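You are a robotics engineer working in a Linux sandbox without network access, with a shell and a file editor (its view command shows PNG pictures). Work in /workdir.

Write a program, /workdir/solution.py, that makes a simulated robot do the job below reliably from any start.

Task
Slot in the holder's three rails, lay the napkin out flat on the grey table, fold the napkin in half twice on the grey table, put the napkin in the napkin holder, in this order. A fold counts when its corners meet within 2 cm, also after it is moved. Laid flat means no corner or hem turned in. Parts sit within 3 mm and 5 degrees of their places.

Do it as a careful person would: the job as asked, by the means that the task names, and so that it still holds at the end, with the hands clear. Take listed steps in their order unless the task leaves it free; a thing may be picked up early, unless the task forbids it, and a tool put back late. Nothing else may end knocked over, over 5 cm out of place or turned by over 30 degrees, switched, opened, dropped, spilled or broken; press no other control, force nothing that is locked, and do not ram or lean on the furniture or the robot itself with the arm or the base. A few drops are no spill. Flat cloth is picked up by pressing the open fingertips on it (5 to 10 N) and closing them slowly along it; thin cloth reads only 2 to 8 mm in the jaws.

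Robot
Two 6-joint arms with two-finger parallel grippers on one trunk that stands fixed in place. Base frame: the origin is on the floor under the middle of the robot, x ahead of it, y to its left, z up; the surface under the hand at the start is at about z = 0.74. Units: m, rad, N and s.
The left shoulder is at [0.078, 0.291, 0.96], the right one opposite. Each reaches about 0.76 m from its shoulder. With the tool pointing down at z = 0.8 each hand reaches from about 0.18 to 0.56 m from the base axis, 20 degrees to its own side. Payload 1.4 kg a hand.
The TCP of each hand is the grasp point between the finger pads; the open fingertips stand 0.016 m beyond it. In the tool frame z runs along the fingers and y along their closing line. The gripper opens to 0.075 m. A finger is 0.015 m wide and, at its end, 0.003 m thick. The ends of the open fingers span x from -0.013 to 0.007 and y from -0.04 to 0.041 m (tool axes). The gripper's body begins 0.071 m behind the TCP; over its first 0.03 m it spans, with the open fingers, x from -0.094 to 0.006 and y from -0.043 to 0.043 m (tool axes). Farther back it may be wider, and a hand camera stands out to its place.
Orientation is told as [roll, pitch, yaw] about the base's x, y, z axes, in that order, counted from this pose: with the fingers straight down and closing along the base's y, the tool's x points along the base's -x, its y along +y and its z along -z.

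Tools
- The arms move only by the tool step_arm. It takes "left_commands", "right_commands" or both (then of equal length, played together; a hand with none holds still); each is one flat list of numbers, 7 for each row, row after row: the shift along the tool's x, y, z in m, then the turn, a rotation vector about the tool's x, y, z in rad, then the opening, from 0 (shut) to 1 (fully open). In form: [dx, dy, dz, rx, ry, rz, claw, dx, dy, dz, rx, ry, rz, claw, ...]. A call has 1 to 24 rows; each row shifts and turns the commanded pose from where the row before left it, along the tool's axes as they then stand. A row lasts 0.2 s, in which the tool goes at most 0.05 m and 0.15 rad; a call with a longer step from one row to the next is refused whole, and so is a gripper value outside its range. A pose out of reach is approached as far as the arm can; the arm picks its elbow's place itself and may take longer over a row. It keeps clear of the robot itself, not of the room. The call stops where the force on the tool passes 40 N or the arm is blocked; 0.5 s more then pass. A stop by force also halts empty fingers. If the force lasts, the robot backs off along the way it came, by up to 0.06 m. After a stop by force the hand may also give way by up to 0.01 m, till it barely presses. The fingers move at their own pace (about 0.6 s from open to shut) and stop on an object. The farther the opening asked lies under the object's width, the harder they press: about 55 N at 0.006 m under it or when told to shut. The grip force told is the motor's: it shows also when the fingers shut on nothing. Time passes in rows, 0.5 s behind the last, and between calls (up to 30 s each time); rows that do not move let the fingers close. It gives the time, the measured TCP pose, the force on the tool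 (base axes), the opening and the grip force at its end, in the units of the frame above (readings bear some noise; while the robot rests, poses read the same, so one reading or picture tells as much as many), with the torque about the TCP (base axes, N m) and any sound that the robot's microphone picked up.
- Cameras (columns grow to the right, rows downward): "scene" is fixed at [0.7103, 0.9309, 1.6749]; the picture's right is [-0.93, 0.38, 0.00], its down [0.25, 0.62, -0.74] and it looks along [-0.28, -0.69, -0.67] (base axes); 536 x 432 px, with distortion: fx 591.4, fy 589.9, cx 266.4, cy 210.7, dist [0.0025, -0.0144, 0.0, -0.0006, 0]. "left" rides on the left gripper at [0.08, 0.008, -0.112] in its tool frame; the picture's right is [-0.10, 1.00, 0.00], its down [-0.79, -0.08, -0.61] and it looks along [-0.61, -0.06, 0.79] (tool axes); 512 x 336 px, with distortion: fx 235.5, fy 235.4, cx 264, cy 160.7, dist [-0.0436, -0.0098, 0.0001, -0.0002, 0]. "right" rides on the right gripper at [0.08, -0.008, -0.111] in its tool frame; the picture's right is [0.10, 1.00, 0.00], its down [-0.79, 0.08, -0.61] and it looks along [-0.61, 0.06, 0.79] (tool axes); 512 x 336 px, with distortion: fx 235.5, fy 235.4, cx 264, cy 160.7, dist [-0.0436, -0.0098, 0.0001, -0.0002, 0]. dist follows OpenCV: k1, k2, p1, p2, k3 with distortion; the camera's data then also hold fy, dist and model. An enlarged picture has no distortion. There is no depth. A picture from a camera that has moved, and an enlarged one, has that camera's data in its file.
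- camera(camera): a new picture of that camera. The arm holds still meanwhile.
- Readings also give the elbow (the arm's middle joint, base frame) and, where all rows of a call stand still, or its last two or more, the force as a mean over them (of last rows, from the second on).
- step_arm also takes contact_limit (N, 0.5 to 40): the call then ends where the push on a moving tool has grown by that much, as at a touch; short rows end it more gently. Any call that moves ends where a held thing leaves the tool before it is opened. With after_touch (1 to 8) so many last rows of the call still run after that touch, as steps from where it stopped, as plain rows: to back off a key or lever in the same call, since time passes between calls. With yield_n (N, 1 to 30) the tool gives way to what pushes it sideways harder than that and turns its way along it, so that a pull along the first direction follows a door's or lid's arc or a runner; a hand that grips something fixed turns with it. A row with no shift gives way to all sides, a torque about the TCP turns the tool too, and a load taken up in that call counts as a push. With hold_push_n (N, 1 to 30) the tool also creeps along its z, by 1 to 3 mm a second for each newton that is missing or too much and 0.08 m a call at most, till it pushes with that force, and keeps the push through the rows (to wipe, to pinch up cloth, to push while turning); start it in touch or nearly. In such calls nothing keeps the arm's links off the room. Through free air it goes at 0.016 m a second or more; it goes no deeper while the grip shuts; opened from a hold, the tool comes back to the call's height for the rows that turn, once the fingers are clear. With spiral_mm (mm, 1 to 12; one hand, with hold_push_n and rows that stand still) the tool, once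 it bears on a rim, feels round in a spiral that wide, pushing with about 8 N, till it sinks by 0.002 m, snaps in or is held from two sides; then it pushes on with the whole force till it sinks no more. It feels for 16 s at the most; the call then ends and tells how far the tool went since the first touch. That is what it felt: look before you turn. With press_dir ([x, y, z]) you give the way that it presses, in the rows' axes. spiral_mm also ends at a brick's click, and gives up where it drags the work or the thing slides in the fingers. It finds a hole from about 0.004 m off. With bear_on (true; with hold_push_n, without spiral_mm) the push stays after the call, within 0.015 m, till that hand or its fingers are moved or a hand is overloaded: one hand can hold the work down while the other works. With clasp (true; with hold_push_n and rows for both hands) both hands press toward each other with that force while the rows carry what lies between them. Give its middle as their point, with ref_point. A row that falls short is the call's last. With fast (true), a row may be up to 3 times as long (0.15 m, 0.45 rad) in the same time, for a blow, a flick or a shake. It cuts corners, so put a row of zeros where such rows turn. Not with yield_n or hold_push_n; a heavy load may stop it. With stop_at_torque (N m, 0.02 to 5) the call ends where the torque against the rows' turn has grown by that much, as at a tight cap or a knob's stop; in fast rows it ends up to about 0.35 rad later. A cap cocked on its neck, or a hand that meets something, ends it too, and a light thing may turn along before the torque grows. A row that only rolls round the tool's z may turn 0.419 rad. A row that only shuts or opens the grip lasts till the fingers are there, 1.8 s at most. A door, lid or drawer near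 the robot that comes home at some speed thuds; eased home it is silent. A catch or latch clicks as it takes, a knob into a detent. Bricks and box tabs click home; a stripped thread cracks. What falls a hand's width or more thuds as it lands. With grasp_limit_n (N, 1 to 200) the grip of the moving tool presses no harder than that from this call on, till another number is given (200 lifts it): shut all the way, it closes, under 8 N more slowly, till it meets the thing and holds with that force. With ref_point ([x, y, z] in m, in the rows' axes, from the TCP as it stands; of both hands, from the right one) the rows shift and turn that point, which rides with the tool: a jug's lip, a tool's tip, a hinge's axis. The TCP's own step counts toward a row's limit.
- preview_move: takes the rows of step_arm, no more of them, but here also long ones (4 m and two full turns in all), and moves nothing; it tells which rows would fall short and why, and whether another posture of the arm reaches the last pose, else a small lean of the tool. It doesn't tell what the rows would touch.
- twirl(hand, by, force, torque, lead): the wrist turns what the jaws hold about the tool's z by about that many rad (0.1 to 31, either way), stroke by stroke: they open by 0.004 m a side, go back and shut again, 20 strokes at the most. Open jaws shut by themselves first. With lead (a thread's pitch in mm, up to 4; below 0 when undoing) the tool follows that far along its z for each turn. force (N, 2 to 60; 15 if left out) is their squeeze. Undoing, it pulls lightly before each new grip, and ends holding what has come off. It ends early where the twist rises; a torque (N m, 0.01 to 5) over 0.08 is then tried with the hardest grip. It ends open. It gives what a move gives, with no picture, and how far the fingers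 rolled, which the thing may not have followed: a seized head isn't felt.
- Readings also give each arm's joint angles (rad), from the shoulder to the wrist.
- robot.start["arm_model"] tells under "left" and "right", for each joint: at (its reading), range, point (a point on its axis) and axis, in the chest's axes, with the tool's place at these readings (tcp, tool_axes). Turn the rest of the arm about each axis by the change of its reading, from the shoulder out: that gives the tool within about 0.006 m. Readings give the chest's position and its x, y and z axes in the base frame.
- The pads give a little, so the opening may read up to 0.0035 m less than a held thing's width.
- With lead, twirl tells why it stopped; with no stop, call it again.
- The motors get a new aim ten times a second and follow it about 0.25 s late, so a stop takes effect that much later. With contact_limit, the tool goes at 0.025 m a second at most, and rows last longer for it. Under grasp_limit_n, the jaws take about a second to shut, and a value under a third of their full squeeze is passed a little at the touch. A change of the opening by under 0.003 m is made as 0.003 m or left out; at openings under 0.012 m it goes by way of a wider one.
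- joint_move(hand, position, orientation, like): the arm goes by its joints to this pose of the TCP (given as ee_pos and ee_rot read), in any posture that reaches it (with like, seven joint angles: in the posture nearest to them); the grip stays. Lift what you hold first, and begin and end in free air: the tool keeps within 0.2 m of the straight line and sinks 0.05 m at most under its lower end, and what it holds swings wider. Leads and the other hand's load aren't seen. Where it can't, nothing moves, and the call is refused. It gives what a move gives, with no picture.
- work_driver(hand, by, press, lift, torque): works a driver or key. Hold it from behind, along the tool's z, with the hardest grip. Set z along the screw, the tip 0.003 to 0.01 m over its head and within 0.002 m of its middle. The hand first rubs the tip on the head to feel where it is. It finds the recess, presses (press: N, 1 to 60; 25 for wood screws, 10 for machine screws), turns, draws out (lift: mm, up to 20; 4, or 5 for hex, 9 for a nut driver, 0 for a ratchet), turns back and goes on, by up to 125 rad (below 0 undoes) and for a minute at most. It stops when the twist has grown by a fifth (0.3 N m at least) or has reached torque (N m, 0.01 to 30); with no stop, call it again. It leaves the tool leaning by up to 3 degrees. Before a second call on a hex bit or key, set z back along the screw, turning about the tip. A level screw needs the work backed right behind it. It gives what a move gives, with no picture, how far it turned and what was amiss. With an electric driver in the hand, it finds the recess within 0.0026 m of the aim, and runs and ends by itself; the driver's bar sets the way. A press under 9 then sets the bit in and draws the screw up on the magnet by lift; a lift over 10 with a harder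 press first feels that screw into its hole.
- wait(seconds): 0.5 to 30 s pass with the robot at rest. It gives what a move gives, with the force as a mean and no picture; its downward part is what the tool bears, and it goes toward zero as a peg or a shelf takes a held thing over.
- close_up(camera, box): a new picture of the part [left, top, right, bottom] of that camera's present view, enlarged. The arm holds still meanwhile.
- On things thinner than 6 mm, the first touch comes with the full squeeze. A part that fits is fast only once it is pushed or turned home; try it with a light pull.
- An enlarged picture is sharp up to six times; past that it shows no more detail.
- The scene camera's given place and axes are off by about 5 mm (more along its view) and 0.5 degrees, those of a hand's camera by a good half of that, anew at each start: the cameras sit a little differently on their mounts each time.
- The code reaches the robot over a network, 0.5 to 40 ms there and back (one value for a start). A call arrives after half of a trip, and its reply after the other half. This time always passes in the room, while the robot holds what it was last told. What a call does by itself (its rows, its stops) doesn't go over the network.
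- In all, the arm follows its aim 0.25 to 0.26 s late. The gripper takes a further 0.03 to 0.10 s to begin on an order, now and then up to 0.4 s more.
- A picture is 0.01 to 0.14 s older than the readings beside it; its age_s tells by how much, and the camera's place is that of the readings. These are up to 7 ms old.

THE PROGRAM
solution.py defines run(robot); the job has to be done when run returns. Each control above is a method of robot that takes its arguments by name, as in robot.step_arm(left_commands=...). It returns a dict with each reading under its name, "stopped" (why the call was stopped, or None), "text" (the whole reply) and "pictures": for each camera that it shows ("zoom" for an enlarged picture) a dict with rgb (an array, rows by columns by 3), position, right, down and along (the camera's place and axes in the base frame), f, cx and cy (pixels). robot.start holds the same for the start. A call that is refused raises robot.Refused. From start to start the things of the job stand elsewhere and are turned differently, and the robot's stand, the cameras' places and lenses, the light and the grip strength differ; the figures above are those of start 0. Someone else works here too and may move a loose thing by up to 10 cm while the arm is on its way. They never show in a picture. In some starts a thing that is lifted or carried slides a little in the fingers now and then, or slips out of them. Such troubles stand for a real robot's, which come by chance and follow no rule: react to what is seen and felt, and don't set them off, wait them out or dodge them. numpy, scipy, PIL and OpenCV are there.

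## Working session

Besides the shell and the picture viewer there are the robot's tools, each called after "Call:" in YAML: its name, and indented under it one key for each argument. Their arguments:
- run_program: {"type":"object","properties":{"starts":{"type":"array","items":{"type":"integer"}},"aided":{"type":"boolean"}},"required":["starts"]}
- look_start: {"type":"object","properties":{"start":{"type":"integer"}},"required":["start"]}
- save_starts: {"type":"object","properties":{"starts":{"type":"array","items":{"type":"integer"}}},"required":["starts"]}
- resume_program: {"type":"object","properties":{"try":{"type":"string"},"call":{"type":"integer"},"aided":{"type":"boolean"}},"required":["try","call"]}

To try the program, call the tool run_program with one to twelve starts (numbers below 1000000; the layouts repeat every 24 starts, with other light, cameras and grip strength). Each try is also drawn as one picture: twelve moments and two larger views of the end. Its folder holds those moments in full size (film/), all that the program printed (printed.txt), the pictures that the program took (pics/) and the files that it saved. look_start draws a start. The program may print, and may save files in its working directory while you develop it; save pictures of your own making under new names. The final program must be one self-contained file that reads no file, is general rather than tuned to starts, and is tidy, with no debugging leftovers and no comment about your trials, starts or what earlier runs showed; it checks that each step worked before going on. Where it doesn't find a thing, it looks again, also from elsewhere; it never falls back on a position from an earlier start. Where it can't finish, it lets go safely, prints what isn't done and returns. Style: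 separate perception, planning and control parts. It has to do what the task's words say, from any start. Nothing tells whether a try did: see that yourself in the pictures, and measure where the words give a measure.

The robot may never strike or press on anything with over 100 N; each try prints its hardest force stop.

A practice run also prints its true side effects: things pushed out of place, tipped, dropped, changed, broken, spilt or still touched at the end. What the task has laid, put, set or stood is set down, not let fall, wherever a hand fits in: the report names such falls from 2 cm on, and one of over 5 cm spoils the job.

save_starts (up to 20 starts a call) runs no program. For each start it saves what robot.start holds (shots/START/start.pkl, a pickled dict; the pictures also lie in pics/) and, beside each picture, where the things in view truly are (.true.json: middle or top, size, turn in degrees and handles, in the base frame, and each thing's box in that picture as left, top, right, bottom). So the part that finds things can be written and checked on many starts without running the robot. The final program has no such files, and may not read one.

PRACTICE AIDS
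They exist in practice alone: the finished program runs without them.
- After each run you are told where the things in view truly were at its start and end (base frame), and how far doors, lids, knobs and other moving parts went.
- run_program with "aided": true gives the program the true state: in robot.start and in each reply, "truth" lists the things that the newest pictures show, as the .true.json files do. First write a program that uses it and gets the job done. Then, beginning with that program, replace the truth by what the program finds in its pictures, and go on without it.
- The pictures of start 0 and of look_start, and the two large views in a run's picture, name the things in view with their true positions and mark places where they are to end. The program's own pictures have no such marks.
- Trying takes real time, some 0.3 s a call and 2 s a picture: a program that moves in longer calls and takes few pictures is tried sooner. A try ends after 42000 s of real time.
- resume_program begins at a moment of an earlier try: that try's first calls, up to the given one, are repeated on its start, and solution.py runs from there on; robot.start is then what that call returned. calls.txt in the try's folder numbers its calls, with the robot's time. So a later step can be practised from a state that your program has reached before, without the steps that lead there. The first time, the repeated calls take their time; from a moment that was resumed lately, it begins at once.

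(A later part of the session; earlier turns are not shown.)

```bash
cd /workdir && cat parts/p72* parts/p74*
```

```text
# =============================================================================
# The job: handling cloth
# =============================================================================

def tilted(pose, angle):
    """The pose with one finger lowered and the other raised."""
    return pose.turned(angle * unit(np.cross(pose.R[:, 1], UP)), pose @ FINGERTIP)


class ClothHands:
    """Pinches, lifts and lays the napkin."""

    PRESS = 8.0
    HOLDS = 0.0006

    def __init__(self, bench):
        self.bench, self.rig = bench, bench.rig

    def holding(self):
        return [arm for arm in self.bench.arms if arm.opening == 0 and arm.width > self.HOLDS]

    def touch_down(self, poses):
        """Lowers the fingertips from just over the table onto it. Gives the poses at the height where they stand."""
        for depth in (0.006, 0.014):
            down = {arm: Way(pose.shifted(-depth * UP)) for arm, pose in poses.items()
                    if depth < 0.01 or arm.miss[2] > -0.003}
            if down and not self.rig.move(down, speed=0.006, free=False):
                break
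        for arm in poses:
            arm.stay()
        return {arm: tip_pose(arm.tip, pose.R) for arm, pose in poses.items()}

    def rock(self, standing, on_table=()):
        """Presses the standing fingertips down, and rocks them till both bear."""
        self.rig.move(*[{arm: Way(tilted(pose, 0.01 * part), push=-self.PRESS * UP) for arm, pose in standing.items()}
                        for part in (1.0, 1.1, -1.0, -1.1, 0.0, 0.1)], speed=0.05, free=False)
        for arm in standing:
            log('  pressed', arm.name, ((arm.tip - standing[arm] @ FINGERTIP) * 1000).round(1), 'tilt %.1f' % np.degrees(arm.pose.R[2, 1]))  #DEV
            if arm in on_table:
                self.bench.calibration.add_touch(arm, TABLE_Z + 0.001)
            arm.stay()
            arm.lead[:3] = 0.0

    def pinch(self, poses, opening, on_table=(), within=np.inf, sweep=(0.0, 0.0, 0.0)):
        """Presses the open fingertips on the cloth, and shuts them while the hands shift by sweep.

        Gives the arms that hold none."""
        rig = self.rig
        if not rig.move({arm: Way(pose.shifted(0.015 * UP), opening) for arm, pose in poses.items()}, speed=0.025, settle=0.002):
            self.withdraw(poses)
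            return list(poses)
        standing = self.touch_down(poses)
        slips = {arm: at_height(standing[arm].p - pose.p, 0.0) for arm, pose in poses.items()}
        log('  slips', {a.name: (s @ poses[a].R[:, 1] * 1000).round(1) for a, s in slips.items()})  #DEV
        if any(abs(slips[arm] @ pose.R[:, 1]) > within for arm, pose in poses.items()):
            rig.move({arm: Way(arm.goal.shifted(0.012 * UP)) for arm in poses}, speed=0.012)
            rig.move({arm: Way(pose.shifted(0.015 * UP - slips[arm])) for arm, pose in poses.items()}, speed=0.025, settle=0.002)
            standing = self.touch_down({arm: pose.shifted(-slips[arm]) for arm, pose in poses.items()})
            log('  slips', {a.name: ((standing[a].p - p.p) @ p.R[:, 1] * 1000).round(1) for a, p in poses.items()})  #DEV
        self.rock(standing, on_table)
        ends = {arm: arm.goal.shifted(sweep) for arm in poses}
        for press in self.PRESS * np.array([0.9, 0.4, 0.1, -0.1]):
            done = rig.move({arm: Way(end, 0.0, -press * UP) for arm, end in ends.items()},
                            *[{arm: Way(push=-(press - less) * UP) for arm in poses} for less in (0.4, 0.8)],
                            speed=0.009, free=False)
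            if done and all(arm.squeeze > 30 or arm.width < self.HOLDS for arm in poses):
                break
        rig.move({arm: Way(arm.goal.shifted(0.012 * UP)) for arm in poses}, speed=0.012)
        peep(rig, 'shut', poses)  #DEV
        log('  widths', {a.name: a.width for a in poses}, opening)  #DEV
        return [arm for arm in poses if arm not in self.holding()]

    def unpinch(self, arms, opening):
        """Undoes a pinch: the fingertips press the cloth flat again as they open."""
        self.rig.move({arm: Way(arm.goal.shifted(-0.012 * UP), push=-4.0 * UP) for arm in arms},
                      {arm: Way(opening=opening, push=-4.2 * UP) for arm in arms}, speed=0.009, free=False)
        self.withdraw(arms)

    def withdraw(self, arms):
        for arm in arms:
            arm.stay()
        self.rig.move({arm: Way(arm.goal.shifted(0.015 * UP)) for arm in arms},
                      {arm: Way(backed_off(arm.goal.shifted(0.04 * UP), 0.04)) for arm in arms}, speed=0.025)

    def let_go(self, arms, opening=0.04):
        self.rig.move({arm: Way(arm.goal.shifted(0.001 * UP), opening) for arm in arms},
                      *[{arm: Way(arm.goal.shifted(rise * UP)) for arm in arms} for rise in (0.002, 0.004)], speed=0.025)
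        self.withdraw(arms)

    def smooth(self, poses, opening, ahead):
        """Presses the fingertips on the cloth and opens them wide, the one ahead drawing it taut."""
        self.rig.move({arm: Way(pose.shifted(0.035 * UP), opening) for arm, pose in poses.items()}, speed=0.02, settle=0.003)
        self.rig.move({arm: Way(pose.shifted(0.015 * UP)) for arm, pose in poses.items()}, speed=0.02)
        standing = self.touch_down(poses)
        self.rock(standing)
        peep(self.rig, 'pressed', poses)  #DEV
        log('  slips', {a.name: ((a.tip - p @ FINGERTIP) * 1000).round(1).tolist() for a, p in poses.items()})  #DEV
        self.rig.move({arm: Way(arm.goal.shifted((JAW_TRAVEL - opening) / 2 * ahead), JAW_TRAVEL, -0.8 * self.PRESS * UP) for arm in poses},
                      speed=0.009, free=False)
        peep(self.rig, 'drawn', poses)  #DEV
        self.withdraw(poses)

    @staticmethod
    def abreast(yaws, middle, across, span, tilt=0.0):
        """The leg that holds the hands so far apart about a middle; across points to the left hand.

        tilt leans the fingers away from the robot."""
        lean = np.clip(4 * (0.28 - span), 0.0, 0.6)
        return {arm: Way(tip_pose(middle + arm.side * span / 2 * across, rot(-tilt * across) @ carry_pose(middle, yaw, lean).R))
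                for arm, yaw in yaws.items()}

    def stretch(self, yaws, middle, across, span, most):
        """Draws the hands apart till the cloth between them is taut. Gives that span."""
        left, right = self.rig.left, self.rig.right
        reached = (left.tip - right.tip) @ across
        while span < most and len(self.holding()) == 2:
            span, before = min(span + 0.015, most), reached
            self.rig.move(self.abreast(yaws, middle, across, span), speed=0.015, free=False)
            reached = (left.tip - right.tip) @ across
            log(f'  stretch {span:.3f} reached {reached:.3f}', left.width, right.width)  #DEV
            if reached < span - 0.014 or reached < min(span - 0.006, before + 0.008):
                return reached - 0.004
        return span


class Spreader:
    """Lays the napkin out flat: takes two corners, lets it hang from them and draws it down on the table."""

    HANG, NEAR, TAB = 0.33, 0.27, 0.014
    ACROSS = direction(np.pi / 2)
    ROUNDS = 40

    def __init__(self, bench):
        self.bench, self.rig, self.hands = bench, bench.rig, ClothHands(bench)

    def lay_flat(self):
        """Gives the napkin as a sheet, once it lies flat."""
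        bench, middle, shun, stuck = self.bench, self.place(self.NEAR + NAPKIN_SIDE / 2, 0.0), [], 0
        for _ in range(self.ROUNDS):
            DEV['round'] = _  #DEV
            sheet = bench.check_sheet(middle, SPREAD)
            if sheet is not None:
                checkpoint(bench, f'flat_{DEV["calls"]}')  #DEV
                return sheet
            DEV['tag'] = f'survey{_}'  #DEV
            napkin = bench.survey(middle)
            checkpoint(bench, f'round_{DEV["calls"]}')  #DEV
            if napkin is None or not napkin.found:
                raise Halt("the napkin was not found")
            stuck = (stuck + 1) % 5 if napkin.area < 0.7 * NAPKIN_SIDE ** 2 else 1
            log(f'AREA {napkin.area / NAPKIN_SIDE ** 2:.2f}')  #DEV
            shun = self.try_once(napkin, shun, afresh=stuck == 0)
        raise Halt("the napkin is not laid out flat")

    def place(self, x, height, width=NAPKIN_SIDE):
        """The middle of a hem that lies across the table, beside the holder."""
        return np.array([x, self.bench.holder.p[1] - BASE_HALF - 0.045 - max(width, NAPKIN_SIDE) / 2, TABLE_Z + height])

    def aim(self, grips):
        """Hovers over the grips and finds their tips again from close by. Tells whether the cloth is still there."""
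        self.bench.travel({grip.arm: backed_off(grip.pose) for grip in grips}, JAW_TRAVEL)
        DEV['tag'] = 'hover'  #DEV
        for grip in grips:
            sight = Sight(self.rig.look(grip.arm.name))
            region = np.linalg.norm(TABLE_CHART.points(TABLE_Z) - grip.point, axis=-1) < 0.06
            near = [corner for corner in sight.corners(region)
                    if norm(corner.point - grip.corner.point) < 0.04 and corner.inward @ grip.corner.inward > 0.6]
            corner = min(near, key=lambda c: c.flaw + 50 * norm(c.point - grip.corner.point), default=None)
            if corner is not None and corner.flaw < 3.5:
                log('  re-aim', grip.arm.name, ((corner.point - grip.corner.point) * 1000).round(), f'{grip.corner.flaw:.1f} -> {corner.flaw:.1f}')  #DEV
                corner.flaw = min(corner.flaw, grip.corner.flaw)
                grip.corner = corner
            if not grip.place(sight.cloth | ~sight.known & region, self.bench.holder):
                return False
        return True

    def take(self, grips):
        """Pinches the cloth at the grips. Gives those that hold it."""
        empty = grips
        for tilt in (0.0, 0.02, -0.02):
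            if not empty or not self.aim(empty):
                break
            arms = self.hands.pinch({grip.arm: tilted(grip.pose, tilt) for grip in empty}, empty[0].opening,
                                    [grip.arm for grip in empty if grip.corner.flaw < 1.8])
            empty = [grip for grip in empty if grip.arm in arms]
        return [grip for grip in grips if grip not in empty]

    def tow(self, arm):
        """Lets the napkin hang from one hand and lays it down across the table."""
        first, last = self.place(0.42, self.HANG) + 0.1 * self.ACROSS, self.place(0.42, 0.015) - 0.2 * self.ACROSS
        if arm is self.rig.left:
            first[1], last[1] = max(last[1], -0.22), first[1] + 0.03
        yaw = np.clip(tool_yaw(arm.goal), *np.sort([-1.6 * arm.side, 0.6 * arm.side]))
        self.rig.go(arm, arm.goal.shifted(max(0.0, TABLE_Z + 0.1 - arm.tip[2]) * UP))
        self.bench.rest([self.rig.other(arm)])
        self.bench.travel({arm: carry_pose(first, yaw)})
        self.rig.go(arm, carry_pose(last, yaw), speed=0.03)
        self.hands.let_go([arm], 0.04)

    def hang(self, grips, top):
        """Lifts both grips till the hem hangs across at top, and draws it taut. Gives the hands' yaws and span."""
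        rig, hands = self.rig, self.hands
        begin = {grip.arm: tool_yaw(grip.pose) for grip in grips}
        yaws = {grip.arm: begin[grip.arm] + wrap(-grip.arm.side * np.pi / 2 - heading(grip.hem)) for grip in grips}
        line, middle = rig.left.tip - rig.right.tip, at_height((rig.left.tip + rig.right.tip) / 2, TABLE_Z + 0.12)
        span = min(norm(line) - 0.005, 0.33)
        rig.move({arm: Way(arm.goal.shifted(0.08 * UP)) for arm in yaws},
                 *[hands.abreast({arm: begin[arm] + part * (yaws[arm] - begin[arm]) for arm in yaws}, middle + part * (top - middle),
                                 direction(heading(line) + part * wrap(np.pi / 2 - heading(line))), span + part * max(0.0, 0.18 - span))
                   for part in (0.25, 0.5, 0.75, 1.0)], speed=0.03)
        span = hands.stretch(yaws, top, self.ACROSS, max(span, 0.18), 0.4)
        zoom(rig, 'z-hang', top - 0.15 * UP, 0.2); log(f'HANG span {span:.3f} yaws {np.round(list(yaws.values()), 2)}')  #DEV
        return yaws, span

    def draw_down(self, yaws, span, stations):
        """Takes both hands through stations of x, height and tilt. Tells whether they still hold the napkin."""
        if len(self.hands.holding()) == 2:
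            self.rig.move(*[self.hands.abreast(yaws, self.place(x, height, span + 0.025), self.ACROSS, span, tilt)
                            for x, height, tilt in stations], speed=0.025, free=False)
        return len(self.hands.holding()) == 2

    def lay(self, grips, sense):
        """Draws the hanging napkin down on the table, away from the robot (sense 1) or toward it (-1).

        Gives where each hand let go, or None if one lost it."""
        if sense > 0:
            top, first, last = 0.27, (0.22, 0.3, 0.0), (0.5, 0.015, 0.3)
        else:
            top, first, last = 0.55, (0.61, 0.29, 0.6), (0.33, 0.015, -0.3)
        last = (last[0], last[1], sense * DEV['tilt'])  #DEV
        yaws, span = self.hang(grips, self.place(top, self.HANG))
        if not self.draw_down(yaws, span, np.linspace(first, last, 6)):
            return None
        peep(self.rig, 'landed', yaws)  #DEV
        ends = {arm: at_height(arm.tip, TABLE_Z) for arm in yaws}
        self.hands.let_go(list(yaws))
        return ends

    def flatten(self, ends, ahead):
        """Smooths out the pleat that the pinches left at these ends of the hem ahead."""
        holder, opening, poses = self.bench.holder, 0.045, {}
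        for arm, end in ends.items():
            DEV['tag'] = 'tab'  #DEV
            corner = find_tip(Sight(self.rig.look(arm.name), TABLE_Z + 0.002), end + 0.02 * ahead, unit(ahead + 0.6 * arm.side * self.ACROSS))
            log('  tab', arm.name, corner is not None and ((corner - end) * 1000).round())  #DEV
            if corner is not None:
                point = corner - (0.009 + opening / 2) * ahead - 0.025 * arm.side * self.ACROSS
                poses[arm] = pinch_pose(arm, point, -arm.side * np.pi / 2, 0.27, holder)[0]
        poses = {arm: pose for arm, pose in poses.items() if pose is not None}
        log('FIX', [arm.name for arm in poses])  #DEV
        if poses:
            self.hands.smooth(poses, opening, ahead)

    def try_once(self, napkin, shun, afresh):
        """Takes the napkin up and lays it down again; afresh, by one corner alone. Gives the tips to shun next."""
        rig, holder = self.rig, self.bench.holder
        grips = not afresh and choose_grips(napkin, rig.left, rig.right, holder, shun) or choose_tow(napkin, self.bench.arms, holder, shun)
        if not grips:
            raise Halt("the napkin lies out of reach")
        sense = 1 if len(grips) == 2 and trails_near(grips, napkin) else -1
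        rng = np.random.default_rng(DEV['calls']); op = rng.choice([0.05, 0.066]); DEV['tilt'] = rng.choice([0.1, 0.4])  #DEV
        for grip in grips: grip.opening = op  #DEV
        DEV['peep'] = len(grips) == 2 and hold_hem(grips) and 'judge' in DEV  #DEV
        log('GRIPS', [(g.corner.point[:2].round(3).tolist(), round(g.corner.flaw, 1), round(float(g.cost), 2)) for g in grips], f"{'away' if sense > 0 else 'toward'}{op * 1000:.0f}:{DEV['tilt']}")  #DEV
        self.bench.rest([rig.other(grips[0].arm)] if len(grips) == 1 else [])
        held = self.take(grips)
        ends = self.lay(held, sense) if len(held) == 2 else None
        if ends is not None:
            ahead = sense * direction(0.0)
            for _ in range(2 * all(grip.at_corner for grip in grips)):
                zoom(self.rig, 'z-let', self.place(0.44, 0.0), 0.22)  #DEV
                self.flatten(ends, ahead)
            return [(end + 0.02 * ahead, 2.0) for end in ends.values()]
        if self.hands.holding():
            log('TOW')  #DEV
            self.tow(self.hands.holding()[0])
            return []
        log('TAKE failed')  #DEV
        return shun + [(grip.corner.point, 2.0) for grip in grips]
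```

```bash
cd /workdir && cat parts/p78* parts/p70* parts/p90* parts/p00* parts/p10*
```

```text
class Folder:
    """Folds the napkin in half: pinches up its middle line, lifts that, and lays both halves down behind it."""

    TILT = 0.6
    HALF = NAPKIN_SIDE / 2 - 0.001

    def __init__(self, bench):
        self.bench, self.rig, self.hands = bench, bench.rig, ClothHands(bench)

    def look_over(self, arm, sheet, yaw, z):
        """The sheet, which stands so high, as this arm's camera sees it from above. None if it is not there."""
        pose = view_pose(arm, sheet.frame.p - (sheet.half[1] - 0.08) * direction(yaw), yaw, 0.3, 0.25)
        if pose is None:
            return sheet
        self.bench.travel({arm: pose}, JAW_TRAVEL)
        DEV['tag'] = 'over'  #DEV
        points = sheet.outline_in(Sight(self.rig.look(arm.name), z))
        seen = sheet.fitted(points) if len(points) > 150 else None
        if seen: log('  over', arm.name, len(points), ((sheet.frame.inverse() @ seen.frame).p * 1000).round(1), round(seen.frame.yaw - sheet.frame.yaw, 3), (seen.half * 2000).round())  #DEV
        return seen if seen is not None and norm(seen.frame.p - sheet.frame.p) < 0.04 else None

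    def find_middle(self, arm, sheet, pose):
        """Where the middle line ends on this arm's side: it looks at both corners, with the hand standing as in pose.

        The sheet's x runs across the middle line. Gives None if it sees neither corner."""
        side, found = np.sign((sheet.frame.inverse() @ pose.p)[1]), []
        seen = self.look_over(arm, sheet, tool_yaw(pose), TABLE_Z + (0.001 if sheet.half[1] > 0.12 else 0.008))
        if seen is None or sheet.half[1] < 0.12:
            return seen and seen.at(0, side)
        for end in (-1, 1):
            hovers = (arm.chain.solve(pose.shifted(end * run * sheet.frame.R[:, 0] + 0.06 * UP))[0] for run in (0.13, 0.1, 0.07))
            hover = next((arm.chain.forward(q) for q in hovers if arm.chain.off_stand(q) > 0.02), None)
            if hover is not None:
                self.bench.travel({arm: hover}, JAW_TRAVEL)
                DEV['tag'] = 'corner'  #DEV
                points = seen.outline_in(Sight(self.rig.look(arm.name)))
                points = points[np.linalg.norm(points - seen.at(end, side), axis=1) < 0.1]
                if len(points) > 70:
                    found.append(seen.fitted(points, 1e-4).at(end, side) - end * self.HALF * seen.frame.R[:, 0])
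                log('  corner', arm.name, end, len(points), ((found[-1] - sheet.at(0, side)) @ sheet.frame.R * 1000).round(1) if found else '')  #DEV
        return np.mean(found, axis=0) if found else None

    def lay(self, arms, crease, bite, over=0.025):
        """Lifts the pinched line till the hems hang clear by over, and draws it down to the pose crease, whose x points at the hems.

        bite is how far the cloth reaches up between the fingers."""
        rig, free = self.rig, self.HALF - bite
        across = heading(arms[0].tip - arms[1].tip) + np.pi / 2 if len(arms) == 2 else heading(arms[0].pose.R[:, 1])
        line = flat_pose(np.mean([arm.tip for arm in arms], axis=0), crease.yaw + wrap(across - crease.yaw, np.pi))
        holds = {arm: line.inverse() @ arm.pose for arm in arms}

        def station(back, height, tilt):
            return crease @ Pose([bite + back, 0.0, height], rot([0.0, -tilt * self.TILT, 0.0]))

        def legs(frames):
            return [{arm: Way(frame @ hold) for arm, hold in holds.items()} for frame in frames]

        high, top = line.shifted((free + over + 0.005) * UP), station(free + 0.045, free + 0.015, 0.6)
        rig.move(*legs([high] + [high.toward(top.shifted(over * UP), part) for part in (0.25, 0.5, 0.75, 1.0)]), speed=0.02)
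        zoom(rig, 'z-lifted', top.p - 0.04 * UP); log('  widths', [a.width for a in arms])  #DEV
        rig.move(*legs([top, station(free - 0.025, free - 0.025, 0.6), station(0.012, 0.025, 1.0), station(-0.003, 0.012, 1.0)]),
                 speed=0.015, settle=0.003)
        zoom(rig, 'z-laid', crease @ [0.08, 0, 0]); log('  widths', [a.width for a in arms])  #DEV
        rig.move({arm: Way(opening=0.018) for arm in arms},
                 *legs([station(-0.007, 0.012, 1.0), station(-bite - 0.01, 0.022, 1.0), station(-bite - 0.01, 0.08, 0.4)]), speed=0.012)

    def fold(self, sheet, crease, insets, opening, least):
        """Folds the sheet across its x, so that the crease lies at this pose. Jaws that hold all its layers read least or more.

        Tells whether it got hold of the sheet."""
        rig, holder = self.rig, self.bench.holder
        ends = sorted((sheet.at(0, side) for side in (-1, 1)), key=lambda end: end[0] - end[1])
        insets = dict(zip((rig.left, rig.right), (inset * unit(sheet.frame.p - end) for inset, end in zip(insets, ends))))
        poses = plan_line({arm: end + inset for end, (arm, inset) in zip(ends, insets.items())}, holder)
        if poses is None:
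            log('FOLD no plan')  #DEV
            return False
        for arm, pose in poses.items():
            self.bench.rest([rig.other(arm)])
            middle = self.find_middle(arm, sheet, pose)
            if middle is None:
                log('FOLD no middle')  #DEV
                return False
            poses[arm] = tip_pose(middle + insets[arm], pose.R)
        log('FOLD', {a.name: (p @ FINGERTIP).round(3).tolist() + [round(tool_yaw(p), 2), round(float(np.arccos(-p.R[2, 2])), 2)] for a, p in poses.items()})  #DEV
        self.bench.travel({arm: backed_off(pose) for arm, pose in poses.items()}, opening)
        for _ in range(3):
            self.hands.pinch(poses, opening, within=0.0025)
            if all(arm.width >= least for arm in poses):
                zoom(rig, 'z-pinched', sheet.frame.p)  #DEV
                self.lay(list(poses), crease, opening / 2)
                return True
            self.hands.unpinch(poses, opening)
            zoom(rig, 'z-unpinched', sheet.frame.p)  #DEV
        return False

    def fold_twice(self, sheet):
        """Gives the quarter, with its x pointing from the last crease to the hems. None if a fold did not come out right."""
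        bench, holder = self.bench, self.bench.holder
        half = flat_pose([0.415, min(holder.p[1] - 0.34, -0.14), TABLE_Z], -0.55)
        if not self.fold(sheet, half @ Pose([-self.HALF / 2, 0.0, 0.0]), (0.018, 0.018), 0.056, ClothHands.HOLDS):
            return None
        sheet = bench.check_sheet(half.p, HALVED)
        checkpoint(bench, f'fold1_{DEV["calls"]}'); fold_truth('FOLD1')  #DEV
        crease = flat_pose([0.34, min(holder.p[1] - 0.27, -0.05), TABLE_Z], 0.0)
        if sheet is None or not self.fold(sheet, crease, (0.02, 0.04), 0.074, 0.0021):
            return None
        sheet = bench.check_sheet(crease @ [self.HALF / 2, 0.0, 0.0], QUARTERED)
        checkpoint(bench, f'fold2_{DEV["calls"]}'); fold_truth('FOLD2')  #DEV
        return sheet

    def take_crease(self, arm, crease, bite):
        """Pins the folded napkin with one finger, bite inside the crease, and sweeps the crease up to it with the other."""
        opening, inward = bite + 0.016, crease.R[:, 0]
        pose = pinch_pose(arm, crease.p + (bite - opening / 2) * inward, crease.yaw - np.pi / 2, 0.0, self.bench.holder)[0]
        if pose is None:
            return False
        self.bench.travel({arm: backed_off(pose)}, opening)
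        return not self.hands.pinch({arm: pose}, opening, within=0.003, sweep=opening / 2 * inward)

    def put_in_holder(self, sheet):
        """Carries the quarter by its crease and lays it in the holder. Tells whether it lies there, still folded."""
        bench, arm = self.bench, self.rig.left
        bench.look_at_holder(arm)
        sheet = self.look_over(arm, sheet, sheet.frame.yaw - np.pi / 2, TABLE_Z + 0.012)
        if sheet is None or not self.take_crease(arm, flat_pose(sheet.at(-1, 0), sheet.frame.yaw), 0.048):
            return False
        zoom(self.rig, 'z-taken', sheet.frame.p)  #DEV
        self.lay([arm], bench.holder @ Pose([-0.095, 0.0, BASE_TOP]), 0.04, over=0.06)
        sheet = bench.check_sheet(bench.holder @ [0.0, 0.0, BASE_TOP], QUARTERED)
        checkpoint(bench, f'put_{DEV["calls"]}'); fold_truth('PUT')  #DEV
        return sheet is not None and np.abs(bench.holder.inverse() @ sheet.frame.p)[:2].max() < 0.03


# =============================================================================
# The job: looking round
# =============================================================================

class Bench:
    """The robot at the table: gets about, looks, and keeps track of the holder."""

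    TRAVEL_Z = TABLE_Z + 0.11

    def __init__(self, robot):
        self.rig = Rig(robot)
        self.arms = list(self.rig.arms.values())
        self.calibration = None
        self.slotted = []

    @property
    def holder(self):
        return self.calibration.holder

    @property
    def keep_out(self):
        """The part of the table's plan beyond the holder, where other pink things stand."""
        return TABLE_CHART.points(TABLE_Z)[..., 1] > self.holder.p[1] + BASE_HALF

    def travel(self, goals, opening=None, settle=0.0):
        """Takes the arms to these poses, rising clear of the table first. An arm that gets stuck draws off and tries again."""
        for _ in range(3):
            rise = {arm: Way(arm.goal.shifted((self.TRAVEL_Z - arm.tip[2]) * UP)) for arm in goals
                    if arm.tip[2] < self.TRAVEL_Z - 0.03}
            joints = {arm: arm.chain.solve(rise[arm].pose, arm.goal_q)[0] if arm in rise else arm.goal_q for arm in self.arms}
            idle = [arm for arm in self.arms if arm.tip[2] > self.TRAVEL_Z - 0.03 and arm.opening > 0]
            swings = [{arm: Way(pose, opening if arm in goals else None, swing=True) for arm, pose in stage.items()}
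                      for stage in plan_route(joints, goals, idle)]
            done = self.rig.move(*([rise] if rise else []), *swings, speed=0.04, free=False)
            if done or all(arm.pose.gap(pose)[0] < 0.03 and arm.pose.gap(pose)[1] < 0.2 for arm, pose in goals.items()):
                break
            log('  STUCK')  #DEV
            for arm in goals:
                room = at_height([0.36, 0.25 * arm.side], max(arm.tip[2], self.TRAVEL_Z))
                self.rig.go(arm, arm.goal.shifted(0.06 * unit(room - arm.tip)), free=False)
        for arm in goals:
            arm.stand_free()
        if settle:
            self.rig.settle(list(goals), settle)

    def rest(self, arms):
        away = {arm: rest_pose(arm) for arm in arms if norm(rest_pose(arm).p - arm.pose.p) > 0.03}
        if away:
            self.travel(away)

    def sight_holder(self, arm, view, anew=False):
        """Measures the holder in a hand's picture; anew, it may have been moved. Gives its pose in that picture, or None."""
        guess, score = spot_holder(view, self.holder)
        if score < 0.1:
            return None
        seen, agree, spread = fit_holder(view, guess, np.r_[[0.02] * 3, [0.08] * 3],
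                                         rails=[guess @ place for place in self.slotted], pearls=PEARLS if anew else ())
        log(f'  holder {arm.name} score {score:.2f} agree {agree}', len(DEBUG.get('pearls', ())))  #DEV
        if agree < (50 if anew else 90):
            return None
        if anew:
            self.calibration.forget_holder(seen)
        self.calibration.add_holder(arm, view, seen, spread)
        return seen

    def look_at_holder(self, arm, yaw=0.0):
        """Finds the holder again. Gives a picture of the whole of it, and its pose in that picture."""
        for turn in yaw + np.array([0.0, 0.0, 0.3, -0.3, 0.6]):
            pose = view_pose(arm, self.holder.p - 0.04 * direction(turn), turn, 0.36, 0.55)
            if pose is not None:
                self.travel({arm: pose}, JAW_TRAVEL)
                view, before = self.rig.look(arm.name), self.holder
                seen = self.sight_holder(arm, view, anew=True)
                if seen is not None and norm(self.holder.p - before.p) < 0.025:
                    return view, seen
        raise Halt("the holder was lost from sight")

    def find_holder(self):
        """Finds the holder, and learns from pictures of it where the hands truly are."""
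        DEV['tag'] = 'cal'  #DEV
        self.rest(self.arms)
        holder, score = max((spot_holder(self.rig.look(camera)) for camera in ("scene",) + HANDS), key=lambda s: s[1])
        if score < 0.15:
            raise Halt("the holder was not found")
        self.calibration = Calibration(self.arms, holder)
        for arm in (self.rig.right, self.rig.left):
            views = []
            for turn, height in ((0.0, 0.36), (1.3, 0.34), (0.7, 0.25), (-0.7, 0.25), (-1.4, 0.34)):
                pose = view_pose(arm, self.holder.p, heading(outward(arm, self.holder.p)) + turn * arm.side, height)
                if pose is not None:
                    self.travel({arm: pose})
                    views.append(self.rig.look(arm.name))
                    self.sight_holder(arm, views[-1])
            self.calibration.add_fingertips(arm, views)
            if arm is self.rig.right:
                self.rest([arm])
        log('CAL', (self.calibration.state * 1000).round(0))  #DEV

    def check_sheet(self, near, half):
        """The napkin as a sheet, if it lies as a rectangle of these half sizes; else None."""
        self.rest(self.arms)
        DEV['tag'] = 'z-check'  #DEV
        layers = np.prod(SPREAD / half)
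        found = measure_sheet(Sight(self.rig.zoom(near, 1.5 * half[0]), near[2] + 0.004 * layers - 0.003), half, self.keep_out)
        napkin_truth(f'check{layers:.0f}')  #DEV
        if found is None:
            return None
        sheet, faults = found
        log('SHEET', (sheet.frame.p[:2] * 1000).round(), round(sheet.frame.yaw, 2), (sheet.half * 2000).round(), 'corners', (faults[:4] * 1000).round(), 'rim', np.sort(faults[4:][np.isfinite(faults[4:])] * 1000)[::-1][:5].round(), 'unseen', np.isnan(faults).sum())  #DEV
        if 'judge' in DEV: return sheet if DEV['judge'](self, sheet, layers) else None  #DEV
        slack = 0.01 if layers == 1 else 0.02
        return sheet if np.abs(sheet.half - half).max() < slack / 2 + 0.001 and not (faults > slack).any() else None

    def survey(self, near):
        """Looks at the napkin from both sides, and again where part of it was not seen."""
        rig, sights, napkin = self.rig, [], None
        goals = {arm: view_pose(arm, near + [0.0, 0.1 * arm.side, 0.0], -arm.side * np.pi / 2, 0.36, 0.5)
                 for arm in self.arms}
        for _ in range(5):
            goals = {arm: pose for arm, pose in goals.items() if pose is not None}
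            if not goals:
                break
            self.travel(goals, JAW_TRAVEL)
            sights += [Sight(rig.look(arm.name)) for arm in goals]
            napkin = Napkin(sights, self.keep_out)
            if not napkin.found or len(napkin.unseen) < 40:
                break
            gap = napkin.unseen[np.linalg.norm(napkin.unseen - napkin.unseen.mean(axis=0), axis=1).argmin()]
            arm = rig.left if gap[1] > 0.05 else rig.right
            self.rest([rig.other(arm)])
            goals = {arm: view_pose(arm, gap, heading(outward(arm, gap)), 0.35)}
        return napkin


# =============================================================================
# The job: from start to end
# =============================================================================

def stow_napkin(bench):
    """Lays the napkin flat, folds it twice and puts it in the holder. Starts over where a step goes wrong."""
    spreader, folder = Spreader(bench), Folder(bench)
    for _ in range(4):
        quarter = folder.fold_twice(spreader.lay_flat())
        if quarter is not None and folder.put_in_holder(quarter):
            return
    raise Halt("the napkin does not lie folded in the holder")


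def stand_clear(bench):
    """Lowers what a hand still holds to the table, lets go of it, and takes both hands out of the way."""
    hands = ClothHands(bench)
    for arm in hands.holding():
        bench.rig.go(arm, arm.goal.shifted((TABLE_Z + 0.01 - arm.tip[2]) * UP), speed=0.01, free=False)
        hands.let_go([arm])
    bench.rest(bench.arms)


def run(robot):
    robot = Counted(robot); DEV['limit'] = 9000; DEV['truth'] = robot.start.get('truth')  #DEV
    bench = Bench(robot)
    try:
        bench.find_holder()
        RailFitter(bench).fit_all()
        stow_napkin(bench)
    except (Halt, robot.Refused) as trouble:
        print(f"Not done: {trouble}.")
    else:
        print("Done: the rails are slotted in and the folded napkin lies in the holder.")
    stand_clear(bench)
"""Builds the napkin holder, spreads the napkin, folds it twice and puts it in the holder."""

import copy

import cv2
import numpy as np
from scipy import ndimage
from scipy.spatial.transform import Rotation

HANDS = ("left", "right")
TABLE_Z = 0.74
NEAREST_X = 0.21
STAND_FRONT, STAND_Z, STAND_HALF = 0.16, 0.82, 0.03

# The holder, measured from the middle of its underside.
BASE_HALF, BASE_TOP = 0.127, 0.008
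MIRROR_HALF = 0.104
POST_AT, POST_HALF, POST_TOP = 0.115, 0.010, 0.038
CHEEK_TOP = 0.0275
PEARL_Z, PEARL_RADIUS = 0.0445, 0.007
PEARLS = np.array([[x, y, PEARL_Z] for x in (-POST_AT, POST_AT) for y in (-POST_AT, POST_AT)])

RAIL_LENGTH, RAIL_WIDTH, RAIL_HEIGHT = 0.208, 0.012, 0.024
RAIL_HALF = np.array([RAIL_LENGTH, RAIL_WIDTH, RAIL_HEIGHT]) / 2
LYING_HALF = RAIL_HALF[[0, 2, 1]]
DEBUG = {}  #DEV

JAW_TRAVEL = 0.075
FINGERTIP = np.array([-0.003, 0.0, 0.016])
FINGER_SHAPE = ((0.005, 0, 0.016), (0.005, 0.003, 0.016), (-0.010, 0, 0.016), (0.015, 0.016, -0.05),
                (0.017, 0.019, -0.069), (-0.05, 0, -0.069), (0.0, 0.019, -0.075))

NAPKIN_SIDE = 0.33
SPREAD, HALVED, QUARTERED = (NAPKIN_SIDE / np.array(parts) for parts in ((2, 2), (2, 4), (4, 4)))


# =============================================================================
# Geometry
# =============================================================================

UP = np.array([0.0, 0.0, 1.0])
FINGERS_DOWN = np.diag([-1.0, 1.0, -1.0])


def unit(v):
    v = np.asarray(v, float)
    return v / max(np.linalg.norm(v), 1e-12)


def norm(v):
    return float(np.linalg.norm(v))


def rot(vector):
    return cv2.Rodrigues(np.asarray(vector, float).reshape(3, 1))[0]


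def rotvec(matrix):
    sine = np.array([matrix[2, 1] - matrix[1, 2], matrix[0, 2] - matrix[2, 0], matrix[1, 0] - matrix[0, 1]]) / 2
    angle = np.arctan2(norm(sine), (np.trace(matrix) - 1) / 2)
    return unit(sine) * angle if angle < 3 else Rotation.from_matrix(matrix).as_rotvec()


def heading(v):
    return float(np.arctan2(v[1], v[0]))


def direction(angle):
    return np.array([np.cos(angle), np.sin(angle), 0.0])


def wrap(angle, period=2 * np.pi):
    return (angle + period / 2) % period - period / 2


def at_height(point, z):
    return np.array([point[0], point[1], z], float)


class Pose:
    """A rigid frame: origin p and axes R (columns)."""

    def __init__(self, p=(0.0, 0.0, 0.0), R=None):
        self.p = np.array(p, float)
        self.R = np.eye(3) if R is None else np.array(R, float)

    def __matmul__(self, other):
        if isinstance(other, Pose):
            return Pose(self.R @ other.p + self.p, self.R @ other.R)
        return np.asarray(other, float) @ self.R.T + self.p

    def inverse(self):
        return Pose(-self.R.T @ self.p, self.R.T)

    def shifted(self, shift):
        return Pose(self.p + shift, self.R)

    def turned(self, vector, pivot=None):
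        pivot = self.p if pivot is None else pivot
        turn = rot(vector)
        return Pose(pivot + turn @ (self.p - pivot), turn @ self.R)

    def toward(self, other, part):
        return Pose(self.p + part * (other.p - self.p), self.R @ rot(part * rotvec(self.R.T @ other.R)))

    def error_to(self, other):
        """The shift and the turn, in base axes, that lead to another frame."""
        return np.r_[other.p - self.p, rotvec(other.R @ self.R.T)]

    def gap(self, other):
        """Distance and angle to another frame."""
        return norm(other.p - self.p), norm(rotvec(self.R.T @ other.R))

    @property
    def yaw(self):
        return heading(self.R[:, 0])


def flat_pose(point, yaw):
    return Pose(point, rot(yaw * UP))


def tool_axes(yaw, lean=(0.0, 0.0)):
    """Fingers down and turned by yaw, then leaning toward the level vector lean by its length."""
    return rot([lean[1], -lean[0], 0.0]) @ rot(yaw * UP) @ FINGERS_DOWN
```

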